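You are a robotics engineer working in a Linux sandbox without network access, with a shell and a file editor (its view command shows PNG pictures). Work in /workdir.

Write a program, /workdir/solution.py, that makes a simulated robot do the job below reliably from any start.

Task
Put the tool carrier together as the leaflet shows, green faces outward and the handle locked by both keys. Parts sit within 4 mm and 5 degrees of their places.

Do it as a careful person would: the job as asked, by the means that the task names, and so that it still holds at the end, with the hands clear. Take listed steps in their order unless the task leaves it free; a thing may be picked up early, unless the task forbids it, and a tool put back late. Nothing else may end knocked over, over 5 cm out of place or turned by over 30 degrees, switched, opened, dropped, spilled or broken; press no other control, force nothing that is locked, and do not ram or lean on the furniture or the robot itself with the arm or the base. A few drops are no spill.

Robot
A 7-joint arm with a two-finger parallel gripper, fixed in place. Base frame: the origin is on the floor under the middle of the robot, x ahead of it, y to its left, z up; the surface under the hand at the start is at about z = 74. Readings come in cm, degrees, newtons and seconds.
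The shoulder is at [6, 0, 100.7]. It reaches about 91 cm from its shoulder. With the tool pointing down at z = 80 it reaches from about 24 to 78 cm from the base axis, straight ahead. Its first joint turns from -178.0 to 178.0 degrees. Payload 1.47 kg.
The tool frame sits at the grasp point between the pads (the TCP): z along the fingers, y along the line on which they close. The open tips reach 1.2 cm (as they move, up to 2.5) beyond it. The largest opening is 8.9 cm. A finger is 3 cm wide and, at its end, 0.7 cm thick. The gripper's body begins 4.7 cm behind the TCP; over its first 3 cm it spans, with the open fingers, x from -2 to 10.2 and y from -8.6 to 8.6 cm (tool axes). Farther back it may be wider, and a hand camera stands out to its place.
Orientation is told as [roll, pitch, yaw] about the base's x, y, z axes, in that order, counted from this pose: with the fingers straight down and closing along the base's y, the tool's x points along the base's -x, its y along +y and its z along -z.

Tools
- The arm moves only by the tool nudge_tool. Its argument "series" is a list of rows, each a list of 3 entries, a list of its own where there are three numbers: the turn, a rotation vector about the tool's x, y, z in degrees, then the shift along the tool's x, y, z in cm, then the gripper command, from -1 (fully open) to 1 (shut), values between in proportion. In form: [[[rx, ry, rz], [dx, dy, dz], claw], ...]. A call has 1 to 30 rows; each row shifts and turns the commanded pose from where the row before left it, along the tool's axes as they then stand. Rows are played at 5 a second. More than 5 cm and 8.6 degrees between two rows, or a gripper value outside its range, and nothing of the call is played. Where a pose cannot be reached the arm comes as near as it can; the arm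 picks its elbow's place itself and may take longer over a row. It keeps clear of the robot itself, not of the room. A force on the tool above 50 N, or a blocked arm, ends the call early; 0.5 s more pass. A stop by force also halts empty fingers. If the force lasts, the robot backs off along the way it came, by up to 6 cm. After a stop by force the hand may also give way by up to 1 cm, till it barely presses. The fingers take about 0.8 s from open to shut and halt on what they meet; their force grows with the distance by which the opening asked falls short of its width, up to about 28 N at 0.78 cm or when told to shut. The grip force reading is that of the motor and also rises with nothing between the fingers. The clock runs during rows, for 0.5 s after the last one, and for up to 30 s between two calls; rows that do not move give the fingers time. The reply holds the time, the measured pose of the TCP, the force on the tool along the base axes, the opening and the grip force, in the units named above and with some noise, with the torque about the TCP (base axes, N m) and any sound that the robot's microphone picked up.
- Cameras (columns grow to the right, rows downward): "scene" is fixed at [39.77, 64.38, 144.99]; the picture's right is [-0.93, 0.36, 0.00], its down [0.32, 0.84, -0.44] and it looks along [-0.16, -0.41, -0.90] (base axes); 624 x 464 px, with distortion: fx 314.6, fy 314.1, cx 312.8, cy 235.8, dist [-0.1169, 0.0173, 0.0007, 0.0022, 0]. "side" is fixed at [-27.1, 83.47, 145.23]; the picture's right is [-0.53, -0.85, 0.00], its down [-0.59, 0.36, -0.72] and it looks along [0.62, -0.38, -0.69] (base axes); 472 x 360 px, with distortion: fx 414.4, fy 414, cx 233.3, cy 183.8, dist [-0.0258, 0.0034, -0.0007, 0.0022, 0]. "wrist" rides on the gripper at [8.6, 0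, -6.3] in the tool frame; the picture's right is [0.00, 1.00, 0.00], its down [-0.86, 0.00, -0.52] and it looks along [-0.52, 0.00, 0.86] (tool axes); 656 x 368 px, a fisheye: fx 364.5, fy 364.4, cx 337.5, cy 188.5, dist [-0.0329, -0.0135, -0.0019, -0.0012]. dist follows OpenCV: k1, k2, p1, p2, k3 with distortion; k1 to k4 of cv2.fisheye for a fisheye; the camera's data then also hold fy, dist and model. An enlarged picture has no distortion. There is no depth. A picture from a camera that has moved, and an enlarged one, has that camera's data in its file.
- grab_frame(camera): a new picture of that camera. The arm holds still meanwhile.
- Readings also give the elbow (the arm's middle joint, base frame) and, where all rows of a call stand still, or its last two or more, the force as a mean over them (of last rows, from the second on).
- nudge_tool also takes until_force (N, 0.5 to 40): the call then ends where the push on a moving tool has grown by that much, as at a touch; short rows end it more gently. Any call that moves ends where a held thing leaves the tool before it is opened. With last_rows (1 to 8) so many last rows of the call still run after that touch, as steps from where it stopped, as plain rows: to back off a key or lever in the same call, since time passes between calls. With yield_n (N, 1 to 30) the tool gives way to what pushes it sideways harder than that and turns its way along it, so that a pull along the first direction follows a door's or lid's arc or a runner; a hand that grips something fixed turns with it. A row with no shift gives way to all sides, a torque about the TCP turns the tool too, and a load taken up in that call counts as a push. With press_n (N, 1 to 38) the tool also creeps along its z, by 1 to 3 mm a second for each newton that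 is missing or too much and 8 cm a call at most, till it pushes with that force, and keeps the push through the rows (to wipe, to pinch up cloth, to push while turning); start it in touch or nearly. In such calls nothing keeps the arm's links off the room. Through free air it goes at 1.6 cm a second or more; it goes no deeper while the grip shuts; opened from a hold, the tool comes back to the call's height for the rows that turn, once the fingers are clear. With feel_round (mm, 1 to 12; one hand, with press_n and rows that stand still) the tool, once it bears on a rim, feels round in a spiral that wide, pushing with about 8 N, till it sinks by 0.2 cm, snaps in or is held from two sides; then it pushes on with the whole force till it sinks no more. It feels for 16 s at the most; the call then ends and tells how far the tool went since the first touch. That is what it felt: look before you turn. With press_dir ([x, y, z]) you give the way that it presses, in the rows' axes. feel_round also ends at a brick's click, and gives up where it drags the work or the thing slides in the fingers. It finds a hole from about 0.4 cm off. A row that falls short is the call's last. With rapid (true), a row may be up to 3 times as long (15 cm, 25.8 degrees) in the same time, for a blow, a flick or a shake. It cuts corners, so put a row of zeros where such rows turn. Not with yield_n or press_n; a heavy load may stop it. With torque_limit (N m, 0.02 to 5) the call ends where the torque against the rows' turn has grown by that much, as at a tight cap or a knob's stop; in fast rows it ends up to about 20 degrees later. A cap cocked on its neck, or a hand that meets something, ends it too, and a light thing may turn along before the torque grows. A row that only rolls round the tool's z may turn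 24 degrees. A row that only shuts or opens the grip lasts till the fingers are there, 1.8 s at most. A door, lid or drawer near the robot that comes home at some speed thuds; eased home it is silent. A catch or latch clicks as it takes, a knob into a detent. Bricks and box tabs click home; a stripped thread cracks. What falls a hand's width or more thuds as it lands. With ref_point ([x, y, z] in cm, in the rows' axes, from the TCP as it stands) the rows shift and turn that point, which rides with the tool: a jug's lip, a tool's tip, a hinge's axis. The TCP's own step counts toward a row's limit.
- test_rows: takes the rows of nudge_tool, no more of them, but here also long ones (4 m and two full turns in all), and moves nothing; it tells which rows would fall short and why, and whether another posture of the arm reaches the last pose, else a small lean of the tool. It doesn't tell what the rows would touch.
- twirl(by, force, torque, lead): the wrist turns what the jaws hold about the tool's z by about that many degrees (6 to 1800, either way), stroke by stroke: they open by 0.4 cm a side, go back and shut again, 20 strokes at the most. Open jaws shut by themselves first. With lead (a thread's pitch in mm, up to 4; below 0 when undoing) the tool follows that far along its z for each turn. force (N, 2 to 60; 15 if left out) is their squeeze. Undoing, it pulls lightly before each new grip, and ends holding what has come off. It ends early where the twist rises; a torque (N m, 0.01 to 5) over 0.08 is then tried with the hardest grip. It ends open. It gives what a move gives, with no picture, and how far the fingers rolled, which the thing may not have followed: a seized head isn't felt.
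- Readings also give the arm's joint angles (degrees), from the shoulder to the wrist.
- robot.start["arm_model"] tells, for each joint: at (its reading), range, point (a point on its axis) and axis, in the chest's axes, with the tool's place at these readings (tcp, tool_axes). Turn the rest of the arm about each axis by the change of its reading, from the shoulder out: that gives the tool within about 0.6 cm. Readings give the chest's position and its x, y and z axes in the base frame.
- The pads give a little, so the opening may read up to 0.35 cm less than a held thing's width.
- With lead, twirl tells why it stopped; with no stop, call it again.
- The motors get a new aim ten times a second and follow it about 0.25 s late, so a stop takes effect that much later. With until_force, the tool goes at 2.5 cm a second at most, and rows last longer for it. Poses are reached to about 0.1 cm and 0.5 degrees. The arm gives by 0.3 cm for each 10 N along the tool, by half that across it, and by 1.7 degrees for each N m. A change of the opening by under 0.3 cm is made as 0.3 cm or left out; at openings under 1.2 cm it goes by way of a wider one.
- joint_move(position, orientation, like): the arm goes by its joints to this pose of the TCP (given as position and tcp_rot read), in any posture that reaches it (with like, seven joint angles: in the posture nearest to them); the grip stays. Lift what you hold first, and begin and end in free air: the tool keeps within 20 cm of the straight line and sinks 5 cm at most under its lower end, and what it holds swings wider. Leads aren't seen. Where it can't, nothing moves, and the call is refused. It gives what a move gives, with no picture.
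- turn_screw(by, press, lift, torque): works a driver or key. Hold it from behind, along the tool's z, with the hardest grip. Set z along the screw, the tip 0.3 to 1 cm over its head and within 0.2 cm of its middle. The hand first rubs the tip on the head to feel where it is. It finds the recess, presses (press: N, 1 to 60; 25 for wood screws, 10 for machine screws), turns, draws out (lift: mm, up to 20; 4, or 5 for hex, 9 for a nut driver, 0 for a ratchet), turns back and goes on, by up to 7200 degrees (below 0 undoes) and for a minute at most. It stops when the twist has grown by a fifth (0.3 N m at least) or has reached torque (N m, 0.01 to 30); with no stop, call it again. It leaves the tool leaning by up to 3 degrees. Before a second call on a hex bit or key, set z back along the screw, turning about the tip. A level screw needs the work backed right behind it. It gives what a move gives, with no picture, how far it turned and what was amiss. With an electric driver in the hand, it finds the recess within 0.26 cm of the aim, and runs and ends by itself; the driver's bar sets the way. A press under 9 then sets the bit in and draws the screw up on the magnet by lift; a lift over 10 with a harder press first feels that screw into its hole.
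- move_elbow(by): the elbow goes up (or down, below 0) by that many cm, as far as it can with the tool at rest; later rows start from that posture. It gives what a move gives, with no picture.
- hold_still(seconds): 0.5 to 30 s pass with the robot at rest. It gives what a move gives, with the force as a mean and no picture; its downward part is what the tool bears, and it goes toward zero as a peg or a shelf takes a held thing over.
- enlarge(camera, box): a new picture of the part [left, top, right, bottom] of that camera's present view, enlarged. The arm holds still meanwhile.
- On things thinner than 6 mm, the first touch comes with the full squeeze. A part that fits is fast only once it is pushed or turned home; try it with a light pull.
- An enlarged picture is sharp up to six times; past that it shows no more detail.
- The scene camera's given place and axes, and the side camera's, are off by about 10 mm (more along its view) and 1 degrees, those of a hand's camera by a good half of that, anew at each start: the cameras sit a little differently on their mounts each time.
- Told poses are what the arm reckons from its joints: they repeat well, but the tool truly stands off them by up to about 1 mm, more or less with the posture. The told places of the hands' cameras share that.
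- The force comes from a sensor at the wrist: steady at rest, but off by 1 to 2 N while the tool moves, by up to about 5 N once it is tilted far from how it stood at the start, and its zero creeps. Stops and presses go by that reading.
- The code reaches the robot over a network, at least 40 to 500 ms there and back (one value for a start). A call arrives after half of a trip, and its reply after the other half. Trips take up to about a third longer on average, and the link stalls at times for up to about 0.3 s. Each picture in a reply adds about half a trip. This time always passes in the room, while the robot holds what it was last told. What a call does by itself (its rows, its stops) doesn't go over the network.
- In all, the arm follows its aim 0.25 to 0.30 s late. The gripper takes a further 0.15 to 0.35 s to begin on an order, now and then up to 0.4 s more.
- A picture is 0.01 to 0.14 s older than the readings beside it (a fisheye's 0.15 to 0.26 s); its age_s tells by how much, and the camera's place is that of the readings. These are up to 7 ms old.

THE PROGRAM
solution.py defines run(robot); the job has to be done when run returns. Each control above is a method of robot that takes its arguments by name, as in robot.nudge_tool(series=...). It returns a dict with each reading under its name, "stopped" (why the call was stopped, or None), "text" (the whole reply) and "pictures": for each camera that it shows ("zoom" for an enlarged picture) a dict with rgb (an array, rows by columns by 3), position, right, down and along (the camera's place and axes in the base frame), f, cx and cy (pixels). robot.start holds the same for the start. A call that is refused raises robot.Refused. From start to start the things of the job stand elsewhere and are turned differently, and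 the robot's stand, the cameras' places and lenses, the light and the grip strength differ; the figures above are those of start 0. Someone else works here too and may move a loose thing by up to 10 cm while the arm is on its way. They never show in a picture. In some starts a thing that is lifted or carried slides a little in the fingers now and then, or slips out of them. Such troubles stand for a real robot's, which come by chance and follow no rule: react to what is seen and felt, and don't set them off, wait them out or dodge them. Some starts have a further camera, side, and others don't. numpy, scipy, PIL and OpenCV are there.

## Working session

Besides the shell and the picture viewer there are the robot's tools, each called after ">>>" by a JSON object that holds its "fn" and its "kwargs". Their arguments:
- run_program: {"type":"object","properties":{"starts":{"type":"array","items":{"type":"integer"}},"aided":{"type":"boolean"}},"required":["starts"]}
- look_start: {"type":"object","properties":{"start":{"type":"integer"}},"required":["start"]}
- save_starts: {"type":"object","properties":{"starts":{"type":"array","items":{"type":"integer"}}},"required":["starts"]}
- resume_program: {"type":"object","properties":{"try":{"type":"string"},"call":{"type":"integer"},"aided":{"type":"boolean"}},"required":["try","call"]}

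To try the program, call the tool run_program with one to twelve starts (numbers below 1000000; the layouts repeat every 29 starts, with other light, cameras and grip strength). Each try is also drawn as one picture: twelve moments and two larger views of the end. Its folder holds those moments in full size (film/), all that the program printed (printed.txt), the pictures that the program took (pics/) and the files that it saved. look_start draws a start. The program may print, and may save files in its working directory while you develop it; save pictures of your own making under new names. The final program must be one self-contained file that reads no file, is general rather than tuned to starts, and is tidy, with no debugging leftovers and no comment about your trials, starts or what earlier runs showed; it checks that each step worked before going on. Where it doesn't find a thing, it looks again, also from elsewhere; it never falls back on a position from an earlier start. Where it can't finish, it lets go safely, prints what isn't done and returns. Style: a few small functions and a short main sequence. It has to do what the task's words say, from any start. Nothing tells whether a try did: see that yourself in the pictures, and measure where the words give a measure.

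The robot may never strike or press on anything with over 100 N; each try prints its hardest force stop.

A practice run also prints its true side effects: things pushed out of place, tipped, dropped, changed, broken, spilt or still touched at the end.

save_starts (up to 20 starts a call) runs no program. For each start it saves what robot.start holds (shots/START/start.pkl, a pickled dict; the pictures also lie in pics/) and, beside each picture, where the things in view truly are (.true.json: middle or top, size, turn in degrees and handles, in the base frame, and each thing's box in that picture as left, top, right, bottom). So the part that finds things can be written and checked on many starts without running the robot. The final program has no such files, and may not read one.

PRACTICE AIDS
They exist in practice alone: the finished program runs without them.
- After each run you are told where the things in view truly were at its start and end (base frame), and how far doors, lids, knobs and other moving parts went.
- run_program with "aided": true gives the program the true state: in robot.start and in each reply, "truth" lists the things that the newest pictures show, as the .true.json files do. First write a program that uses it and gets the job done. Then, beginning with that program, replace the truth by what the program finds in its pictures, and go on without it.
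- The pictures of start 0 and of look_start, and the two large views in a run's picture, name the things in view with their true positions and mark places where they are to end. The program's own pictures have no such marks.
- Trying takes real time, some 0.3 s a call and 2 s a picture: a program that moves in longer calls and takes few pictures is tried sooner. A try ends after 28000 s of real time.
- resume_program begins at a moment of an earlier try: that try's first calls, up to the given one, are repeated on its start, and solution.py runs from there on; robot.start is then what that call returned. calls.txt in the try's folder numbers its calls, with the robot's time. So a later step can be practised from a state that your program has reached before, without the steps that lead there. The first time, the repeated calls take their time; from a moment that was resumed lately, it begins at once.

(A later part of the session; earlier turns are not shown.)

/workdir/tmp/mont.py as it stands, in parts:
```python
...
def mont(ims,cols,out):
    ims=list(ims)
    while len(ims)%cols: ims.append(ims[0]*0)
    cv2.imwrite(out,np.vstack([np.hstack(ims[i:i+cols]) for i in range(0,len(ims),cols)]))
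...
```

```bash
cd /workdir && cat src/10_base.py src/20_shapes.py src/30_arm.py
```

```text
"""Puts the wooden tool carrier together in the order of its leaflet.

Lengths are in cm, angles in degrees, and a pose is a 4 x 4 matrix in the base frame.
"""
from functools import lru_cache
from itertools import combinations, product

import cv2
import numpy as np
from scipy import ndimage
from scipy.optimize import least_squares
from scipy.spatial import ConvexHull, cKDTree
from scipy.spatial.transform import Rotation

inv, norm = np.linalg.inv, np.linalg.norm

TABLE = 74.0
SHOULDER = np.array([6.0, 0.0, 100.7])
FULL_OPEN = 8.88
DOWN = np.diag([-1.0, 1.0, -1.0, 1.0])
CAMERA = np.array([[0, -0.8561, -0.5168, 8.6], [1, 0, 0, 0], [0, -0.5168, 0.8561, -6.3], [0, 0, 0, 1]])


class Trouble(Exception):
    """A step did not work."""


# ---------------------------------------------------------------- poses

def shift(x=0.0, y=0.0, z=0.0):
    T = np.eye(4)
    T[:3, 3] = x, y, z
    return T


def turn(x=0.0, y=0.0, z=0.0):
    T = np.eye(4)
    T[:3, :3] = Rotation.from_rotvec([x, y, z], degrees=True).as_matrix()
    return T


def twist(v):
    return shift(*v[:3]) @ turn(*v[3:])


def untwist(T):
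    return np.r_[T[:3, 3], Rotation.from_matrix(T[:3, :3]).as_rotvec(degrees=True)]


def apply(T, points):
    return points @ T[:3, :3].T + T[:3, 3]


def unit(v):
    return v / (norm(v, axis=-1, keepdims=True) + 1e-12)


def wrap(angle):
    return (angle + 180) % 360 - 180


def heading(v):
    return np.degrees(np.arctan2(v[1], v[0]))


def gap(A, B):
    """Distance and angle between two poses."""
    v = untwist(inv(A) @ B)
    return norm(v[:3]), norm(v[3:])


def around(bearing, radius, z):
    return shift(*SHOULDER[:2], z) @ turn(z=bearing) @ shift(radius)


# ---------------------------------------------------------------- shapes

WOOD, GREEN, RED, DARK = range(4)


def slab(profile, y0, y1):
    """Corners of a convex (x, z) profile drawn out along y."""
    return np.array([(x, y, z) for x, z in profile for y in (y0, y1)], float)


def block(x0, x1, y0, y1, z0, z1):
    return slab(product((x0, x1), (z0, z1)), y0, y1)


def pair(corners):
    return [corners, corners * [-1, 1, 1]]


def even(half):
    return half + [(-x, z) for x, z in half]


class Solid:
    """A body of convex pieces, each with a colour."""

    def __init__(self, *groups):
        self.pieces = [p for _, pieces in groups for p in pieces]
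        self.colours = [colour for colour, pieces in groups for _ in pieces]
        self.planes = [np.unique(ConvexHull(p).equations.round(6) + 0.0, axis=0) for p in self.pieces]
        self.corners = np.vstack(self.pieces)
        self.firsts = np.cumsum([0] + [len(p) for p in self.planes[:-1]])
        self.all_planes = np.vstack(self.planes)

    def distances(self, points):
        """How far each point lies outside each piece."""
        return np.maximum.reduceat(points @ self.all_planes[:, :3].T + self.all_planes[:, 3], self.firsts, axis=1)

    def hides(self, points, eye):
        """Which points the body hides from the eye."""
        height = points @ self.all_planes[:, :3].T + self.all_planes[:, 3] + 0.02
        slope = (eye - points) @ self.all_planes[:, :3].T + 1e-12
        enter = np.maximum.reduceat(np.where(slope < 0, -height / slope, 0), self.firsts, axis=1)
        leave = np.minimum.reduceat(np.where(slope > 0, -height / slope, 1), self.firsts, axis=1)
        return (np.maximum(enter, 0) < np.minimum(leave, 1)).any(1)


class Shape(Solid):
    """A solid with points along its edges (to see it by) and on its skin (to keep clear of it)."""

    def __init__(self, *groups, bevel=0.06):
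        super().__init__(*groups)
        self.bevel = bevel
        self.size = np.ptp(self.corners, axis=0)
        self.middle = (self.corners.min(0) + self.corners.max(0)) / 2
        self.edges = np.vstack([self.edge_points(k) for k in range(len(self.pieces))])
        skins = [self.skin_points(k) for k in range(len(self.pieces))]
        self.skin = np.vstack(skins)
        self.skin_colours = np.repeat(self.colours, [len(s) for s in skins])
        self.cloud = np.vstack([self.corners, self.edges[::3, 0], self.skin[:, 0]])

    def edge_points(self, k):
        """Rows of point, direction and the two face normals; seams within one colour are left out."""
        corners, planes, rows = self.pieces[k], self.planes[k], []
        on = abs(corners @ planes[:, :3].T + planes[:, 3]) < 1e-3
        for i, j in combinations(range(len(planes)), 2):
            ends = corners[on[:, i] & on[:, j]]
            if len(ends) == 2 and norm(ends[1] - ends[0]) > 0.45:
                length, way = norm(ends[1] - ends[0]), unit(ends[1] - ends[0])
                for s in np.linspace(0.15, length - 0.15, int(2 + 3 * length ** 0.75)):
                    rows.append([ends[0] + s * way, way, planes[i, :3], planes[j, :3]])
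        rows = np.array(rows)
        real = np.ones(len(rows), bool)
        for a, b in ((rows[:, 2], rows[:, 3]), (rows[:, 3], rows[:, 2])):
            beyond = rows[:, 0] + 0.04 * unit(b - a * (a * b).sum(1, keepdims=True)) - 0.02 * a
            real &= self.distances(beyond)[:, np.equal(self.colours, self.colours[k])].min(1) > 0
        return rows[real]

    def skin_points(self, k):
        """Rows of point and normal."""
        corners, rows = self.pieces[k], []
        spans = zip(corners.min(0), corners.max(0))
        grid = np.array(list(product(*[np.linspace(a + 0.2, b - 0.2, int(1.5 + b - a)) for a, b in spans])))
        for plane in self.planes[k]:
            points = grid - (grid @ plane[:3] + plane[3])[:, None] * plane[:3]
            points = points[np.unique(np.round(points / 0.8), axis=0, return_index=True)[1]]
            bare = self.distances(points + 0.05 * plane[:3]).min(1) > 0
            rows += [[p, plane[:3]] for p in points[bare & (self.distances(points)[:, k] < 1e-3)]]
        return np.array(rows).reshape(-1, 2, 3)


def side_layer(y0, y1, middle):
    return (middle + pair(block(8.57, 10.03, y0, y1, 3.2, 6.4))
            + pair(slab([(10.03, 0), (11.4, 0), (11.4, 6), (11, 6.4), (10.03, 6.4)], y0, y1)))


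# Every part stands on z = 0, is longest along x and is gripped across y.
END = Shape((WOOD, [block(-6.8, 6.8, -0.7, 0.7, 0, 3.2), block(-4.55, 4.55, 0.7, 2.1, 0, 1.2),
                    slab(even([(4.6, 3.2), (4.6, 6.4), (4.3, 7.85), (3.06, 11.65)]), -0.7, 0.7),
                    slab(even([(2.31, 13.95), (2.19, 14.3), (1.45, 15)]), -0.7, 0.7)]
             + pair(slab([(0.955, 11.65), (3.06, 11.65), (2.31, 13.95), (0.955, 13.95)], -0.7, 0.7))
             + pair(slab([(5.87, 3.2), (6.8, 3.2), (6.8, 6.2), (6.6, 6.4), (6.07, 6.4), (5.87, 6.2)], -0.7, 0.7))))
SLAT = Shape((WOOD, [block(-8.54, 8.54, -1.5, 1.5, 0, 1.4)]))
SIDE = Shape((GREEN, side_layer(-0.6, 0.2, [block(-8.57, 8.57, -0.6, 0.2, 0, 6.4)])),
             (WOOD, side_layer(0.2, 0.6, [block(-2.97, 2.97, 0.2, 0.6, 0, 6.4)]
                               + pair(block(3.83, 8.57, 0.2, 0.6, 0, 6.4)))), bevel=0.04)
DIVIDER = Shape((WOOD, [block(-5, 5, -0.4, 0.4, 0, 3.2)] + pair(block(1.25, 5, -0.4, 0.4, 3.2, 3.8))), bevel=0.04)
HOLDER = Shape((RED, [block(-5, 5, -1.2, 1.2, 0.6, 1.6), block(-2.95, 2.95, -1.2, 1.2, 0, 0.6)]
                + pair(block(3.86, 5, -1.2, 1.2, 0, 0.6))), bevel=0.04)
BAR = Shape((RED, [block(-10.03, 10.03, -0.9, 0.9, 0, 2.2)]
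             + pair(block(10.03, 10.91, 0.44, 0.9, 0, 2.2)) + pair(block(10.03, 10.91, -0.9, -0.44, 0, 2.2))
             + pair(np.vstack([block(10.91, 12, -0.9, 0.9, 0, 2.2), block(12, 12.8, -0.65, 0.65, 0.25, 1.95)[4:]]))),
            bevel=0.12)
KEY = Shape((DARK, [block(-1.2, 1.2, -0.4, 0.4, 3.2, 5.6), block(-0.4, 0.4, -0.4, 0.4, 0.6, 3.2)]), bevel=0.1)
STAND = Shape((WOOD, [block(-8.4, 8.4, -3.8, 3.8, 0, 1.9)]), bevel=0.04)
IN_STAND = [(shape, shift(x, y, 0.5)) for shape, x in ((DIVIDER, -2.4), (KEY, 6.4)) for y in (-2.4, 2.4)]
FULL_STAND = Shape((WOOD, STAND.pieces), *[(s.colours[0], [apply(T, p) for p in s.pieces]) for s, T in IN_STAND])
KIT = {"stand": (FULL_STAND, 1), "end": (END, 2), "side": (SIDE, 2), "handle bar": (BAR, 1),
       "bit holder": (HOLDER, 1), "slat": (SLAT, 3)}


def tip_depth(width):
    """How far the finger tips stand out beyond the TCP."""
    return np.sqrt(5.5 ** 2 - (width / 2 - 0.83) ** 2) - 2.97


@lru_cache(None)
def gripper(width):
    """The hand in the tool's axes: fingers, knuckles, body, wrist and camera."""
    y, z = width / 2, tip_depth(width)
    knuckle = y + 5.3 - 0.12 * width
    finger = [block(-1.6, 1.6, y, y + 0.7, z - 1.4, z), block(-1.6, 1.6, y, y + 1.35, z - 4.5, z - 1.3),
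              np.vstack([block(-1.6, 1.6, y + 0.4, y + 1.7, z - 6, z - 4), block(-1.6, 1.6, y, y + 3.4, -6, z - 6.2)]),
              block(-0.7, 0.7, y + 2, knuckle, -8.5, z - 6.8 - 0.16 * width)]
    body = [np.vstack([block(-2.2, 2.2, -5.1, 5.1, -6, -4.7), block(-3.8, 3.8, -4.8, 4.8, -15, -14)]),
            block(-5, 5, -5.5, 5.5, -30, -15), block(-5.9, -3, -1.9, 1.9, -12.8, -8),
            apply(CAMERA, block(-1.6, 1.6, -1.7, 1.7, -3.8, 0.2)), slab([(3, -14), (3, -12), (10, -8), (10, -10)], -.6, .6)]
    return Solid((DARK, finger + [p * [1, -1, 1] for p in finger] + body))


class Part:
    def __init__(self, name, shape, pose):
        self.name, self.shape, self.pose = name, shape, pose
        self.place = None

    def cloud(self):
        return apply(self.pose, self.shape.cloud)

    def middle(self):
        return apply(self.pose, self.shape.middle)


# ---------------------------------------------------------------- the arm

def spare_reach(tool):
    """How much farther the arm could stretch, or fold, with the tool at this pose."""
    axis = tool[:3, 2]
    wrist = tool[:3, 3] - 24.7 * axis - SHOULDER
    along = wrist @ axis
    stretched = 64.9 - np.hypot(along, norm(wrist - along * axis) - 7.6)
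    return min(stretched, norm(wrist[:2]) - 17, norm(tool[:2, 3] - SHOULDER[:2]) - 19)


def polar(tool):
    """Bearing, radius, height, roll of the last joint and lean of a tool pose."""
    offset = tool[:3, 3] - SHOULDER
    bearing = heading(offset)
    axis = (turn(z=-bearing) @ tool)[:3, 2]
    lean = unit(np.cross([0, 0, -1], axis)) * np.degrees(np.arccos(np.clip(-axis[2], -1, 1)))
    roll = heading((turn(*-lean) @ turn(z=-bearing) @ tool)[:3, 0])
    return np.array([bearing, norm(offset[:2]), tool[2, 3], roll, *lean[:2]])


def unpolar(v):
    return around(*v[:3]) @ turn(*v[4:]) @ turn(z=v[3] + 180) @ DOWN


def line(start, goal, step=3.5):
    """Poses on the straight way to goal, a row apart."""
    distance, angle = gap(start, goal)
    n = max(1, int(np.ceil(max(distance / step, angle / min(8.0, 4 * step)))))
    v = untwist(inv(start) @ goal)
    return [start @ twist(v * k / n) for k in range(1, n + 1)]


class Arm:
    """Plays poses as rows and keeps the latest readings."""

    def __init__(self, robot):
        self.robot = robot
        self.width = FULL_OPEN
        self.read(robot.start)

    def read(self, reply):
        lean = Rotation.from_euler("xyz", reply["tcp_rot"], degrees=True).as_rotvec(degrees=True)
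        self.pose = shift(*reply["position"]) @ turn(*lean) @ DOWN
        self.opening = reply["opening"]
        self.force = np.array(reply["ft_force"])
        self.last_joint = reply["joint angles"][6]
        return reply["stopped"]

    def play(self, poses, width=None, rest=1, **guard):
        """Runs through the poses; gives the reason if the robot stopped early."""
        self.width = self.width if width is None else width
        claw = float(np.clip(1 - 2 * self.width / FULL_OPEN, -1, 1))
        poses = [self.pose] + list(poses)
        steps = [untwist(inv(a) @ b) for a, b in zip(poses, poses[1:])] + [np.zeros(6)] * rest
        rows = [[v[3:].tolist(), v[:3].tolist(), claw] for v in steps]
        for k in range(0, len(rows), 30):
            stopped = self.read(self.robot.nudge_tool(series=rows[k:k + 30], **guard))
            if stopped:
                return stopped

    def go(self, goal, step=3.5, **options):
        return self.play(line(self.pose, goal, step), **options)

    def jaws(self, width):
        self.play([], width)

    def arc(self, start, goal):
        """Poses on a way round the shoulder that keeps the last joint in its range."""
        a, b = polar(start), polar(goal)
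        a[3] = wrap(a[3] + self.last_joint) - self.last_joint
        fine = [unpolar(a + (b - a) * t) for t in np.linspace(0, 1, 9)]
        steps = np.array([gap(p, q) for p, q in zip(fine, fine[1:])])
        n = max(1, int(np.ceil(8 * (steps / [4.0, 7.8]).max())))
        return [unpolar(a + (b - a) * k / n) for k in range(1, n + 1)]

    def picture(self, centre, half):
        """An enlarged wrist picture of a square window, given as tangents off the optical axis."""
        row = np.clip(centre[1], -0.5, 0.5)
        half = np.clip(half + abs(centre[1] - row), 0.14, 1.2)
        rays = np.array([[centre[0] - half, row], [centre[0] + half, row]])
        (left, top), (right, low) = unit(rays) * np.arctan(norm(rays, axis=1))[:, None] * 360 + [337.5, 188.5]
        top = np.clip((top + low) / 2, 8, 360)
        box = [max(left, 0), top - 8, min(right, 656), top + 8]
        return self.robot.enlarge(camera="wrist", box=[float(b) for b in box])["pictures"]["zoom"]
```

```bash
cd /workdir && cat src/40_see.py src/hooks_survey.py dev/common.py dev/t_det.py
```

```text
# ---------------------------------------------------------------- seeing

ON_TABLE = np.array([1, 1, 0.02, 0.05, 0.05, 5.0])
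CELL = 0.25
GRID = np.stack(np.meshgrid(np.arange(-20, 95, CELL), np.arange(-60, 100, CELL), indexing="ij"), -1)


def ramp(x, low, high):
    return np.clip((x - low) / (high - low), 0, 1)


def sample(image, pixels):
    """The image's values at the pixels; 0 outside of it."""
    flat = pixels.reshape(-1, 2).astype(np.float32)
    grid = np.resize(flat, (len(flat) // 1024 + 1, 1024, 2))
    values = cv2.remap(image, grid, None, cv2.INTER_LINEAR).reshape(-1, *image.shape[2:])
    return values[:len(flat)].reshape(*pixels.shape[:-1], *image.shape[2:])


class View:
    """A wrist picture with the camera's pose."""

    def __init__(self, picture, opening, mount):
        self.rgb, self.focus = picture["rgb"], picture["f"]
        self.centre = np.array([picture["cx"], picture["cy"]])
        axes = Rotation.from_matrix(np.stack([picture[k] for k in ("right", "down", "along")], 1))
        self.told = shift(*picture["position"]) @ turn(*axes.as_rotvec(degrees=True))
        self.tool = self.told @ inv(CAMERA)
        self.opening = opening
        self.smooth = cv2.GaussianBlur(np.sqrt(self.rgb.astype(np.float32)), (0, 0), 0.7)
        self.set_mount(mount)
        self.colours = self.colour_maps()

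    def set_mount(self, mount):
        self.pose = self.told @ mount
        self.clear = np.ones(self.rgb.shape[:2], np.float32)
        for piece in gripper(round(self.opening, 1)).pieces[:8]:
            grown = piece + 0.1 * np.sign(piece - piece.mean(0))
            outline = np.clip(self.pixels(apply(self.tool, grown)), -5000, 5000).astype(np.int32)
            cv2.fillConvexPoly(self.clear, cv2.convexHull(outline), 0)

    def pixels(self, points):
        seen = apply(inv(self.pose), points)
        return seen[..., :2] / np.maximum(seen[..., 2:], 0.1) * self.focus + self.centre

    def colour_maps(self):
        """How much each pixel looks like wood, green paint, red wood, dark wood, or any colour but grey."""
        r, g, b = np.log(self.smooth.transpose(2, 0, 1) ** 2 + 4)
        red, yellow = r - g, g - b
        grey = (np.hypot(red, yellow) < 0.25) & (self.clear > 0)
        if grey.mean() > 0.05:
            red, yellow = red - np.median(red[grey]), yellow - np.median(yellow[grey])
        tint = ramp(np.hypot(red, yellow), 0.15, 0.33)
        hue = np.degrees(np.arctan2(yellow, red))
        wood = ramp(hue, 42, 52) * ramp(hue, 115, 100)
        green = ramp(hue % 360, 100, 115) * ramp(hue % 360, 230, 200)
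        return np.dstack([wood, green, ramp(hue, 58, 48) * ramp(hue, 10, 25), ramp(hue, 58, 48) * ramp(hue, -40, -20),
                          np.ones_like(hue)]) * tint[..., None]

    def unhidden(self, points, parts):
        """Which points lie in the picture, behind neither a finger nor a part."""
        pixels = self.pixels(points)
        shown = (sample(self.clear, pixels) > 0.99) & (abs(pixels - 327.5).max(1) < 322)
        for part in parts:
            outline = self.pixels(apply(part.pose, part.shape.corners))
            near = shown & (pixels > outline.min(0)).all(1) & (pixels < outline.max(0)).all(1)
            if near.any():
                back = inv(part.pose)
                shown[near] = ~part.shape.hides(apply(back, points[near]), apply(back, self.pose[:3, 3]))
        return shown


class Trace:
    """The edges that a part should show in a view, and the contrast found across them."""

    def __init__(self, part, view, others, reach):
        rows = part.shape.edges
        sight = unit(apply(inv(part.pose), view.pose[:3, 3]) - rows[:, 0])
        facing = np.einsum("nkj,nj->nk", rows[:, 2:], sight)
        rim = facing.prod(1) < 0
        sharp = abs((rows[:, 2] * rows[:, 3]).sum(1)) < 0.5
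        keep = (facing.max(1) > 0) & (rim | sharp) & (norm(np.cross(rows[:, 1], sight), axis=1) > 0.25)
        keep[keep] = view.unhidden(apply(part.pose, rows[keep, 0]), [part] + [p for p in others if p is not part])
        rows, sight, self.rim, sharp = rows[keep], sight[keep], rim[keep], sharp[keep]
        self.count = len(rows)
        if not self.count:
            return
        out = unit(np.cross(rows[:, 1], sight))
        out *= np.sign((out * (rows[:, 2] + rows[:, 3])).sum(1, keepdims=True) + 1e-9)
        cut = abs(np.einsum("nkj,nj->nk", rows[:, 2:], out)).min(1) * part.shape.bevel * self.rim * sharp
        points = rows[:, 0] - cut[:, None] * out
        self.pixels = view.pixels(apply(part.pose, points))
        way = unit(view.pixels(apply(part.pose, points + 0.01 * rows[:, 1])) - self.pixels)
        across = way[:, ::-1] * [1, -1]
        to_camera = inv(view.pose) @ part.pose
        seen = apply(to_camera, points)
        self.scale = view.focus / seen[:, 2]
        pull = np.c_[across, -(across * seen[:, :2]).sum(1) / seen[:, 2]] * self.scale[:, None]
        own = pull @ to_camera[:3, :3]
        self.by_part = np.c_[own, np.radians(np.cross(points, own))]
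        self.by_mount = -np.c_[pull, np.radians(np.cross(seen, pull))]
        self.reach = np.maximum(reach * self.scale, 2.5)
        self.offsets = np.arange(-np.ceil(self.reach.max()) - 2, np.ceil(self.reach.max()) + 2.1)
        strip = self.pixels[:, None] + across[:, None] * self.offsets[:, None]
        slope = np.gradient(sum(sample(view.smooth, strip + k * way[:, None]) for k in (-2, 0, 2)) / 3, axis=1)
        self.contrast = norm(slope - 0.55 * slope.mean(2, keepdims=True), axis=2)
        self.contrast *= abs(strip - 327.5).max(2) < 324

    def support(self, moves):
        """For each small move of the part, how much contrast its edges would lie on."""
        wide = ndimage.maximum_filter1d(self.contrast, 1 + 2 * int(np.median(self.reach) / 12 + 0.5), axis=1)
        index = np.clip(np.rint(self.by_part @ moves.T - self.offsets[0]), 0, len(self.offsets) - 1).astype(int)
        return (0.5 + 0.5 * self.rim) @ np.take_along_axis(ramp(wide, 0.05, 0.4), index, 1)

    def nearest(self):
        """Distance in pixels to the likeliest edge in the picture, and its weight."""
        before, here, after = self.contrast[:, :-2], self.contrast[:, 1:-1], self.contrast[:, 2:]
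        far = abs(self.offsets[1:-1]) / self.reach[:, None]
        score = np.minimum(here, 0.8) * np.exp(-1.4 * far ** 2) * ((here >= before) & (here > after) & (far <= 1))
        best = np.arange(self.count), score.argmax(1)
        bend = np.minimum(before[best] - 2 * here[best] + after[best], -1e-6)
        offset = self.offsets[1:-1][best[1]] + np.clip(0.5 * (before[best] - after[best]) / bend, -0.5, 0.5)
        return offset, ramp(here[best], 0.06, 0.3) * (score[best] > 0) * (0.4 + 0.6 * self.rim)


def traces(part, views, others, reach):
    return [t for t in (Trace(part, view, others, reach) for view in views) if t.count > 5]


def snap(part, views, others, spans):
    """Moves a part to the best of a grid of poses; spans gives the range of each of its six freedoms."""
    moves = np.array(list(product(*[np.linspace(-s, s, 17) if s else [0] for s in spans])))
    reach = max(spans[:3]) + np.radians(max(spans[3:])) * part.shape.size.max() / 2
    support = sum(t.support(moves) for t in traces(part, views, others, reach))
    part.pose = part.pose @ twist(moves[np.argmax(support - 1e-6 * norm(moves, axis=1))])


def weights(trace, offset, weight):
    noise = 0.4 + 0.025 * trace.scale
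    return weight / (1 + (offset / np.maximum(trace.reach / 4, noise)) ** 2) / noise ** 2 / 10


def settle(part, views, others, slack, prior=None, reaches=(0.3, 0.18, 0.12)):
    """Fits a part's pose to the edges nearby, held to the prior pose by the given slack."""
    prior = part.pose if prior is None else prior
    for reach in reaches:
        found = [(t, *t.nearest()) for t in traces(part, views, others, reach)]
        move, pulled = np.zeros(6), untwist(inv(part.pose) @ prior) / slack ** 2
        for _ in range(4):
            stiffness, force = np.diag(slack ** -2.0), pulled.copy()
            for trace, offset, weight in found:
                weighted = trace.by_part.T * weights(trace, offset - trace.by_part @ move, weight)
                stiffness, force = stiffness + weighted @ trace.by_part, force + weighted @ offset
            move = np.linalg.solve(stiffness, force)
        part.pose = part.pose @ twist(move)


def likeness(part, views, others):
    """From 0 to 1: how well the pictures show the part's edges and colours at its pose."""
    hits, total, hues = 0.0, 30.0, [0.0]
    for view in views:
        for trace in traces(part, [view], others, 0.2):
            offset, weight = trace.nearest()
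            hits += weight[abs(offset) < 0.8 + 0.05 * trace.scale].sum()
            total += (0.4 + 0.6 * trace.rim).sum()
            points = apply(part.pose, part.shape.skin[:, 0])
            shown = view.unhidden(points, [part] + [p for p in others if p is not part])
            colours = sample(view.colours, view.pixels(points[shown]))
            hues += list(colours[np.arange(shown.sum()), part.shape.skin_colours[shown]])
    return hits / total * min(1.0, 1.5 * np.mean(hues))


def top_map(views, height):
    """Seen from above: where all views show colour at this height, how much of each, and how many see it."""
    points = np.dstack([GRID, np.full(GRID.shape[:2], TABLE + height)])
    colours, count = np.zeros((*GRID.shape[:2], 5), np.float32), np.zeros(GRID.shape[:2])
    least = np.full((2, *GRID.shape[:2]), 2.0)
    for view in views:
        pixels = view.pixels(points)
        shown = sample(view.clear, pixels) > 0.99
        here = sample(view.colours, pixels) * shown[..., None]
        colours, count = colours + here, count + shown
        least = np.sort(np.concatenate([least, np.where(shown, here[..., 4], 2)[None]]), axis=0)[:2]
    filled = np.where(count > 2, 0.7 * least[0] + 0.3 * least[1], np.where(count > 0, least[0], 0.5))
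    return filled.astype(np.float32), colours / np.maximum(colours[..., 4:], 0.5), count


def footprint(pieces, pose, size):
    """The outline of the pieces from above, on a square of cells about the origin."""
    image = np.zeros((size, size), np.uint8)
    for piece in pieces:
        cells = apply(pose, piece)[:, 1::-1] / CELL + size // 2
        cv2.fillConvexPoly(image, cv2.convexHull(np.rint(cells * 8).astype(np.int32)), 1, shift=3)
    return image


def likely_poses(shape, rest, maps, allowed, count):
    """The poses at which the shape's foot best matches the map from above."""
    filled, colours, _ = maps
    tinted = filled * (0.3 + 0.7 * np.minimum(colours[..., sorted(set(shape.colours))].sum(2), 1))
    low = [p for p in shape.pieces if apply(rest, p)[:, 2].min() < 0.7]
    rows, columns = ndimage.find_objects(ndimage.maximum_filter(allowed, 110).astype(int))[0]
    scores = []
    for yaw in range(0, 180, 4):
        foot = footprint(low, turn(z=yaw) @ rest, 131)
        ring = ndimage.distance_transform_edt(1 - foot) * CELL
        ring = ((ring > 0.3) & (ring < 1.3)).astype(np.float32)
        scores.append(cv2.filter2D(tinted[rows, columns], -1, foot.astype(np.float32) / foot.sum())
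                      - cv2.filter2D(filled[rows, columns], -1, ring / ring.sum()))
    scores = np.array(scores) * allowed[rows, columns]
    peaks = np.argwhere((scores == ndimage.maximum_filter(scores, (9, 9, 9), mode="wrap")) & (scores > 0.2))
    peaks = sorted(peaks, key=lambda p: -scores[tuple(p)])[:count]
    return [shift(*GRID[rows, columns][i, j], TABLE) @ turn(z=4 * k + flip) @ rest for k, i, j in peaks for flip in (0, 180)]


def facing_views(part, views, count=5):
    """The views that have the part nearest their middle."""
    return sorted(views, key=lambda v: norm(v.pixels(part.middle()) - 327.5))[:count]


def detect(name, shape, count, views, maps, known, allowed, rest=np.eye(4)):
    """Up to count parts of this shape that the views show, apart from the known ones."""
    rated = []
    for pose in likely_poses(shape, rest, maps, allowed, 3 + 2 * count):
        part = Part(name, shape, pose)
        near = facing_views(part, views)
        snap(part, near, known, [0.8, 0.8, 0, 0, 0, 4])
        settle(part, near, known, ON_TABLE)
        rated.append((likeness(part, near, known), part))
    found = []
    for score, part in sorted(rated, key=lambda r: -r[0]):
        if score > 0.45 and len(found) < count and not any(overlap(part, other) for other in known + found):
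            found.append(part)
            part.score = score
    return found


def overlap(a, b):
    return (b.shape.distances(apply(inv(b.pose), a.cloud())).min(1) < -0.05).mean() > 0.03 or norm(a.middle() - b.middle()) < 1.5


def matched_rays(views):
    """Pairs of views, and of directions in their cameras, that show the same spot."""
    sift, spots, pairs = cv2.SIFT_create(1500, contrastThreshold=0.02), [], []
    for view in views:
        mask = cv2.erode(view.clear.astype(np.uint8), np.ones((41, 41), np.uint8))
        points, marks = sift.detectAndCompute(cv2.cvtColor(view.rgb, cv2.COLOR_RGB2GRAY), mask)
        pixels = np.reshape([p.pt for p in points], (-1, 2)) - 0.25
        spots.append((unit(np.c_[(pixels - view.centre) / view.focus, np.ones(len(pixels))]), marks))
    for (i, (a, marks_a)), (j, (b, marks_b)) in combinations(enumerate(spots), 2):
        if len(a) > 2 and len(b) > 2 and 5 < norm(views[i].pose[:3, 3] - views[j].pose[:3, 3]) < 55:
            pairs += [(i, j, a[m.queryIdx], b[m.trainIdx]) for m, second in cv2.BFMatcher().knnMatch(marks_a, marks_b, 2)
                      if m.distance < 0.7 * second.distance]
    return [np.array(column) for column in zip(*pairs)]


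def triangulate(views, mount, i, j, a, b):
    """The spots where matched rays meet, and by what angle they miss each other."""
    poses = np.array([view.told @ mount for view in views])
    a, b = np.einsum("nij,nj->ni", poses[i, :3, :3], a), np.einsum("nij,nj->ni", poses[j, :3, :3], b)
    base, normal = poses[j, :3, 3] - poses[i, :3, 3], np.cross(a, b)
    depth = (np.cross(base, b) * normal).sum(1) / (normal ** 2).sum(1)
    miss = (base * normal).sum(1) / np.hypot(norm(np.cross(base, a), axis=1), norm(np.cross(base, b), axis=1))
    return poses[i, :3, 3] + depth[:, None] * a, np.degrees(miss)


def mount_from_spots(views):
    """How the camera sits on the hand, from spots seen twice; also those spots."""
    rays, mount = matched_rays(views), np.zeros(6)
    for scale in (1.0, 0.3, 0.08):
        def misses(v):
            return np.r_[triangulate(views, twist(v), *rays)[1], 0.05 * v]
        mount = least_squares(misses, mount, loss="cauchy", f_scale=scale).x
    spots, miss = triangulate(views, twist(mount), *rays)
    return twist(mount), spots[abs(miss) < 0.12]


def mount_from_edges(views, parts, mount):
    """Refines the camera's seat together with the poses of the parts on the table."""
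    for reach in (0.3, 0.2, 0.15, 0.12):
        size = 6 + 6 * len(parts)
        stiffness, force = np.diag(np.r_[[4.0] * 6, np.tile(ON_TABLE ** -2.0 * [1, 1, 100, 100, 100, 1], len(parts))]), np.zeros(size)
        for k, part in enumerate(parts):
            index = np.r_[:6, 6 + 6 * k:12 + 6 * k]
            for trace in traces(part, views, parts, reach):
                offset, weight = trace.nearest()
                slopes = np.c_[trace.by_mount, trace.by_part]
                weighted = slopes.T * weights(trace, offset, weight)
                stiffness[np.ix_(index, index)] += weighted @ slopes
                force[index] += weighted @ offset
        moves = np.linalg.solve(stiffness, force).reshape(-1, 6)
        mount = mount @ twist(moves[0])
        for view in views:
            view.set_mount(mount)
        for part, move in zip(parts, moves[1:]):
            part.pose = part.pose @ twist(move)
    return mount


import pickle
def aimed(target, roll, pitch, height):
    tool = shift(*target[:3,3]) @ turn(z=heading(target[:2,3]-SHOULDER[:2])+roll+180) @ DOWN @ turn(y=pitch)
    cam = tool @ CAMERA
    back = (cam[2,3]-TABLE-height)/cam[2,2]
    return shift(*(target[:3,3]-cam[:3,3]-cam[:3,2]*(height/-cam[2,2]))) @ tool

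def run(robot):
    arm=Arm(robot); out=[]
    arm.go(shift(z=113-arm.pose[2,3])@arm.pose)
    tour=[(85,58,0,31,46),(60,56,0,31,46),(35,54,0,31,46),(10,52,0,31,46),(-15,50,0,31,46),(-38,52,0,31,46),
          (-5,52,-100,8,45),(30,56,-100,8,45),(65,58,-100,8,45),(45,56,100,8,45),(10,54,100,8,45)]
    for b,r,roll,pitch,h in tour:
        goal=aimed(around(b,r,TABLE),roll,pitch,h)
        s=arm.play(arm.arc(arm.pose,goal),rest=2)
        pic=arm.picture((0,-0.1),0.72)
        print(b,np.round(goal[:3,3],1),np.round(gap(goal,arm.pose),2),round(spare_reach(goal),1),s,arm.last_joint,pic['f'])
        out.append(dict(pic=pic,tool=arm.pose,opening=arm.opening))
    pickle.dump(dict(views=out),open('views.pkl','wb'))
import sys,pickle,json,time,glob
sys.path.insert(0,'/workdir'); sys.path.insert(0,'/workdir/tmp')
import numpy as np, cv2
import solution as S
from solution import *
from mont import mont
from lay import things
NAMES={'carrier end':'end','floor slat':'slat','carrier side':'side','bit holder':'bit holder','handle bar':'handle bar','slotted stand':'stand','carrier divider':'divider','handle key':'key'}
def true_pose(t):
    n=NAMES[t['name']]; T=shift(*t['centre'][:2],t['foot_top_z'][0])@turn(z=t['yaw'])
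    if n=='end': T=T@shift(-0.7)@turn(z=-90)
    if n in('divider','key'): T=T@turn(z=90)
    return n,T
def draw(view,parts,z=1):
    im=cv2.resize(view.rgb[:,:,::-1],None,fx=z,fy=z,interpolation=cv2.INTER_CUBIC).copy()
    for p in parts:
        for t in traces(p,[view],parts,0.1):
            for q in t.pixels: cv2.circle(im,tuple(np.round(((q+.5)*z-.5)*4).astype(int)),3,(255,0,0),-1,cv2.LINE_AA,2)
    m=cv2.resize(view.clear,None,fx=z,fy=z); im[cv2.morphologyEx(m,cv2.MORPH_GRADIENT,np.ones((2,2)))>0.2]=(0,255,255)
    return im
from common import *
for s in map(int,sys.argv[1:]):
    V=pickle.load(open(glob.glob(f'../runs/00[89]_start{s}/views.pkl')[0],'rb'))['views']
    t0=time.time()
    views=[View(v['pic'],v['opening'],np.eye(4)) for v in V]
    d=np.array([untwist(inv(v['tool'])@w.tool) for v,w in zip(V,views)]).mean(0)
    mount,spots=mount_from_spots(views); m0=untwist(mount)
    for v in views: v.set_mount(mount)
    t1=time.time()
    maps=top_map(views,0.7); parts=[]
    allowed=(maps[2]>1)&(norm(GRID-SHOULDER[:2],axis=2)<88)
    for name,(shape,count) in KIT.items(): parts+=detect(name,shape,count,views,maps,parts,allowed)
    t2=time.time()
    mount=mount_from_edges(views,parts,mount)
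    print(s,'told',d.round(2),'spots',len(spots),m0.round(2),'edges',untwist(mount).round(2),'t',round(t1-t0),round(t2-t1),round(time.time()-t2))
    tr=[true_pose(t) for t in things(s) if t['name'] in NAMES]
    o=[]
    for p in parts:
        c=[(norm(T[:3,3]-p.pose[:3,3]),wrap(heading(T[:,0])-heading(p.pose[:,0]))) for n,T in tr if n==p.name] or [(9,9)]
        e=min(c); o.append('%s %.2f(%.2f,%.1f)'%(p.name[-4:],p.score,e[0],e[1] if p.name in('end','side','stand') else wrap(2*e[1])/2))
    print('   ',len(parts),' '.join(o),flush=True)
    im=(np.dstack([maps[0]*maps[1][...,k] for k in (0,1,2)])*.6+maps[0][...,None]*.4)*255
    im=im.astype(np.uint8).copy()
    for q in spots:
        if q[2]>75.5: cv2.circle(im,(int((q[1]+60)/CELL),int((q[0]+20)/CELL)),1,(0,255,255) if q[2]>80 else (255,0,255))
    cv2.imwrite(f'../tmp/top{s}.png',im[::-1,::-1])
    pickle.dump(dict(mount=mount,spots=spots,parts=[(p.name,p.pose) for p in parts]),open(f'../tmp/det{s}.pkl','wb'))
    cv2.imwrite(f'../tmp/ov{s}.png',draw(views[2],parts))
```

```bash
cd /workdir/dev && (python3 t_det.py 0 1 3 4 5 > ../tmp/a.txt 2>&1 &  python3 t_det.py 6 7 8 9 > ../tmp/b.txt 2>&1; wait); sleep 20; cat ../tmp/a.txt ../tmp/b.txt; cat ../tmp/mont.py ../tmp/lay.py | head -60
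```

```text
0 told [ 0.06 -0.01 -0.01  0.    0.    0.01] spots 869 [ 0.01  0.52  0.34 -0.37 -0.45 -0.1 ] edges [ 0.03  0.58  0.35 -0.3  -0.48 -0.09] t 2 18 0
    9 tand 0.89(0.05,-0.1) end 0.90(0.07,0.2) side 0.92(0.10,-0.5) side 0.81(0.06,-0.2)  bar 0.88(0.07,0.2) lder 0.87(0.05,0.1) slat 0.90(0.11,-0.3) slat 0.89(0.11,0.4) slat 0.87(0.06,-0.5)
1 told [ 0.01 -0.02 -0.03  0.02 -0.   -0.04] spots 545 [-0.4  -0.47  0.27  0.24 -0.21 -0.3 ] edges [-0.39 -0.47  0.38  0.25 -0.21 -0.31] t 1 19 0
    9 tand 0.87(0.03,0.2) end 0.90(0.05,0.5) side 0.89(0.09,0.1) side 0.87(0.09,-0.1)  bar 0.91(0.12,-0.3) lder 0.83(0.07,0.3) slat 0.90(0.08,0.2) slat 0.89(0.06,-0.3) slat 0.87(0.02,0.2)
3 told [ 0.03  0.02 -0.03 -0.03 -0.    0.05] spots 757 [ 0.41 -0.07 -0.63 -0.35  0.42 -0.12] edges [ 0.35 -0.08 -0.53 -0.33  0.48 -0.15] t 1 18 0
    7 tand 0.88(0.18,-0.2) end 0.90(0.09,-0.2) side 0.91(0.11,0.1) lder 0.79(0.09,-0.2) slat 0.88(0.16,-0.4) slat 0.86(0.15,-0.2) slat 0.84(0.14,-0.4)
4 told [ 0.03 -0.04 -0.02  0.   -0.02  0.07] spots 1122 [-0.19 -0.28 -0.22  0.14  0.33 -0.11] edges [-0.17 -0.34 -0.17  0.08  0.3  -0.13] t 2 17 0
    9 end 0.92(0.17,0.2) end 0.88(0.11,0.1) side 0.88(0.14,0.0) side 0.88(0.11,0.2)  bar 0.92(0.20,-0.3) lder 0.89(0.06,-0.1) slat 0.88(0.10,-0.4) slat 0.83(0.06,-0.1) slat 0.82(0.13,-0.3)
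5 told [ 0.04  0.03 -0.02 -0.   -0.01 -0.05] spots 1846 [-0.22 -0.    0.   -0.31  0.52 -0.12] edges [-0.25  0.03  0.13 -0.26  0.56 -0.14] t 1 11 0
    9 tand 0.85(0.07,-0.1) end 0.87(0.14,0.1) side 0.88(0.08,0.3) side 0.86(0.16,-0.2)  bar 0.87(0.12,-0.2) lder 0.91(0.06,-0.2) slat 0.88(0.20,0.4) slat 0.85(0.08,0.0) slat 0.83(0.12,0.1)
6 told [ 0.01  0.01 -0.03  0.01  0.   -0.04] spots 929 [-0.31  0.08  0.7   0.3  -0.5  -0.15] edges [-0.28  0.12  0.64  0.33 -0.53 -0.14] t 2 17 1
    9 tand 0.83(9.00,9.0) end 0.91(0.04,0.4) side 0.91(0.06,-0.0) side 0.90(0.02,0.4)  bar 0.89(0.10,-0.2) lder 0.89(0.03,0.4) slat 0.87(0.03,-0.2) slat 0.86(0.04,0.0) slat 0.84(0.03,-0.5)
7 told [ 0.05 -0.01 -0.01 -0.01 -0.02  0.01] spots 667 [-0.39 -0.07  0.1   0.22  0.52 -0.08] edges [-0.39 -0.11  0.13  0.19  0.54 -0.1 ] t 1 18 0
    9 tand 0.85(9.00,9.0) end 0.90(0.11,-0.5) side 0.91(0.13,0.3) side 0.90(0.08,0.0)  bar 0.86(0.10,0.0) lder 0.84(0.08,-0.2) slat 0.91(0.11,-0.2) slat 0.89(0.09,-0.3) slat 0.84(0.12,-0.0)
8 told [ 0.05  0.   -0.01  0.02 -0.02  0.01] spots 1038 [ 0.05  0.41  0.69 -0.1  -0.17  0.3 ] edges [ 0.14  0.44  0.7  -0.05 -0.25  0.26] t 1 16 0
    9 tand 0.83(9.00,9.0) end 0.88(0.08,0.3) side 0.85(0.15,0.0) side 0.83(0.08,0.3)  bar 0.80(0.18,0.1) lder 0.83(0.18,0.1) slat 0.91(0.13,0.0) slat 0.83(0.16,0.4) slat 0.78(0.06,0.4)
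9 told [ 0.03 -0.02 -0.02 -0.03 -0.01 -0.04] spots 2117 [-0.03  0.   -0.45  0.31 -0.3  -0.16] edges [-0.06 -0.05 -0.55  0.26 -0.25 -0.17] t 1 17 0
    9 tand 0.88(0.05,0.5) end 0.90(0.05,0.1) side 0.91(0.14,-0.1) side 0.79(0.14,-0.1)  bar 0.85(0.08,0.5) lder 0.88(0.05,0.5) slat 0.87(0.14,-0.0) slat 0.86(0.11,-0.0) slat 0.83(0.13,0.1)
import pickle,cv2,numpy as np,sys
def mont(ims,cols,out):
    ims=list(ims)
    while len(ims)%cols: ims.append(ims[0]*0)
    cv2.imwrite(out,np.vstack([np.hstack(ims[i:i+cols]) for i in range(0,len(ims),cols)]))
if __name__=='__main__':
    V=pickle.load(open(sys.argv[1],'rb'))['views']
    ims=[]
    for i in map(int,sys.argv[3:]):
        im=V[i]['pic']['rgb'][:,:,::-1].copy(); cv2.putText(im,str(i),(5,25),0,1,(0,0,255),2); ims.append(im)
    mont(ims,3,sys.argv[2])
import json, pickle, numpy as np, cv2
def things(i):
    out={}
    for c in ['scene','wrist','side']:
        t=json.load(open(f'/workdir/shots/{i}/pics/000_{c}.true.json'))
        for th in t['things']:
            out[(th['name'],tuple(th['centre']))]=th
    return list(out.values())
def proj(p,P):
    d=P-p['position']; x=d@p['right']; y=d@p['down']; z=d@p['along']
    z=np.maximum(z,1e-3); a=x/z; b=y/z; r2=a*a+b*b
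    k=p.get('dist')
    if p.get('model')=='fisheye':
        r=np.sqrt(r2)+1e-9; t=np.arctan(r); s=t*(1+k[0]*t**2+k[1]*t**4+k[2]*t**6+k[3]*t**8)/r; a=a*s;b=b*s
    elif k is not None:
        s=1+k[0]*r2+k[1]*r2**2; a,b=a*s+2*k[2]*a*b+k[3]*(r2+2*a*a), b*s+k[2]*(r2+2*b*b)+2*k[3]*a*b
    return np.stack([p['f']*a+p['cx'],p.get('fy',p['f'])*b+p['cy']],-1)
if __name__=='__main__':
  ims=[]
  for i in range(29):
    s=pickle.load(open(f'shots/{i}/start.pkl','rb'))
    S=3.5
    xs=np.arange(100,-40,-1/S); ys=np.arange(100,-60,-1/S)
    X,Y=np.meshgrid(xs,ys,indexing='ij'); P=np.stack([X,Y,X*0+74],-1)
    p=s['pictures']['scene']; uv=proj(p,P).astype(np.float32)
    im=cv2.remap(p['rgb'][:,:,::-1].copy(),uv[...,0],uv[...,1],cv2.INTER_LINEAR)
    f=lambda q:(int((100-q[1])*S),int((100-q[0])*S))
    for th in things(i):
        a=np.radians(th['yaw']); u=np.array([np.cos(a),np.sin(a)]); v=np.array([-u[1],u[0]]); c=np.array(th['centre'][:2]); sx,sy=th['size'][:2]
        pts=[f(c+u*sx/2*m+v*sy/2*n) for m,n in((1,1),(1,-1),(-1,-1),(-1,1))]
        cv2.polylines(im,[np.array(pts)],True,(255,0,255),1)
        if 'end' in th['name']: cv2.line(im,f(c),f(c+u*5),(0,0,255),2)
    cv2.circle(im,f((6,0)),int(72*S),(0,255,255),1);cv2.circle(im,f((0,0)),4,(0,255,255),-1);cv2.circle(im,f((0,0)),int(24*S),(0,255,255),1)
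    cv2.putText(im,str(i),(5,25),0,1,(0,0,255),2)
    ims.append(im)
  ims+= [ims[0]*0]*7
  for k in range(3):
    cv2.imwrite(f'tmp/lay{k}.png',np.vstack([np.hstack(ims[k*12+r*4:k*12+r*4+4]) for r in range(3)]))
```

View /workdir/start0/pics/000_scene.png

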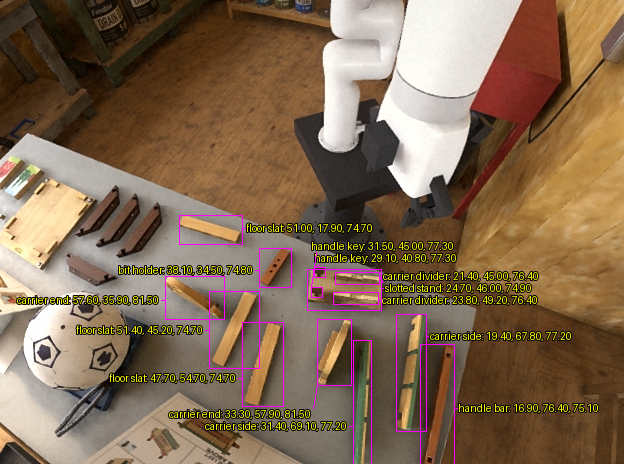

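```bash
cd /workdir/dev && python3 -c "
from common import *
mont([cv2.imread(f'../tmp/top{s}.png') for s in (0,3,4,5)],2,'../tmp/m.png')"
```

```text
(no output)
```

View /workdir/tmp/m.png

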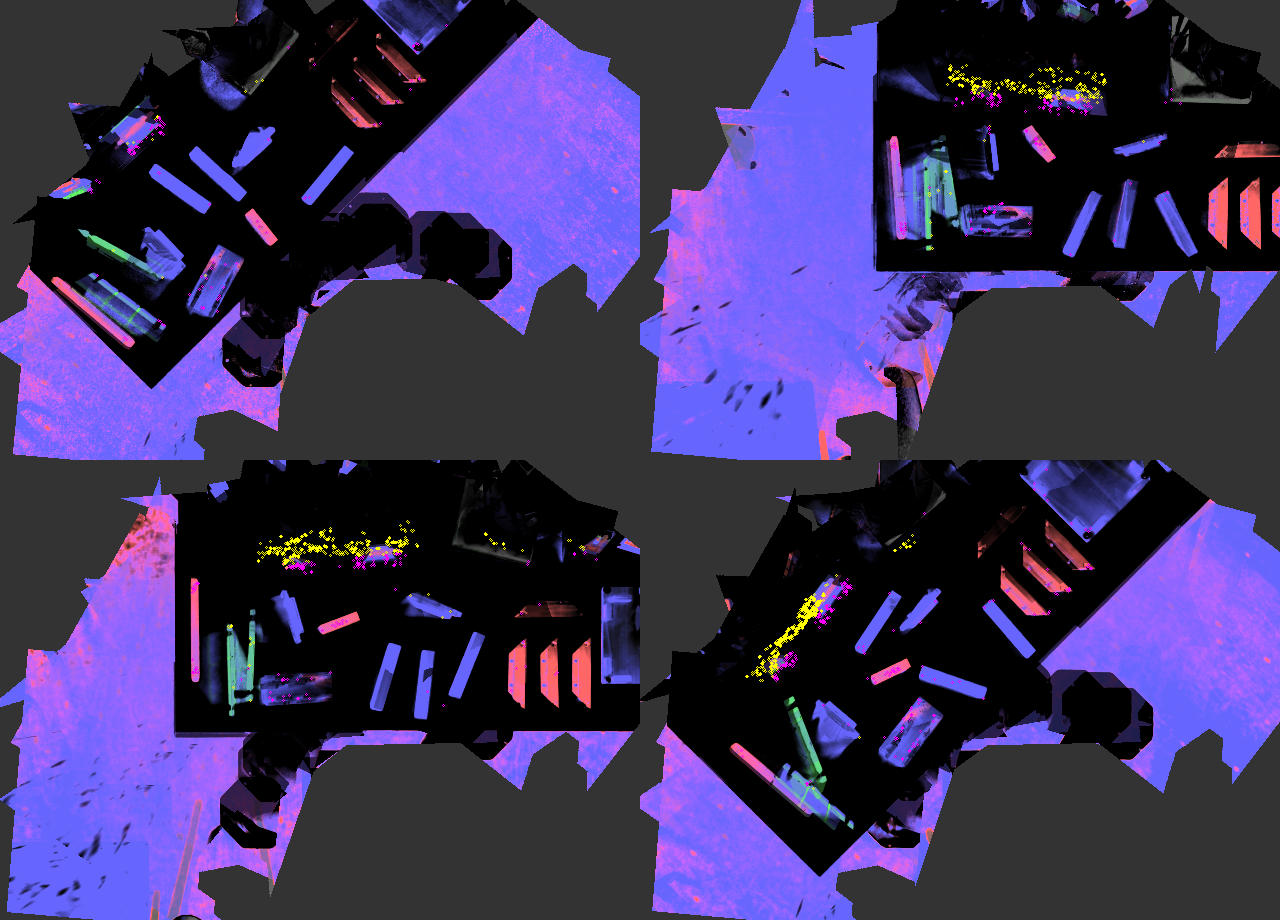

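```bash
cd /workdir/dev && python3 -c "
from common import *
ims=[]
for s,ks in ((3,(0,1,8)),(4,(0,1,9))):
    V=pickle.load(open(glob.glob(f'../runs/00[89]_start{s}/views.pkl')[0],'rb'))['views']
    ims+=[cv2.resize(V[k]['pic']['rgb'][:,:,::-1],(520,520),interpolation=cv2.INTER_AREA) for k in ks]
mont(ims,3,'../tmp/m.png')"
```

```text
(no output)
```

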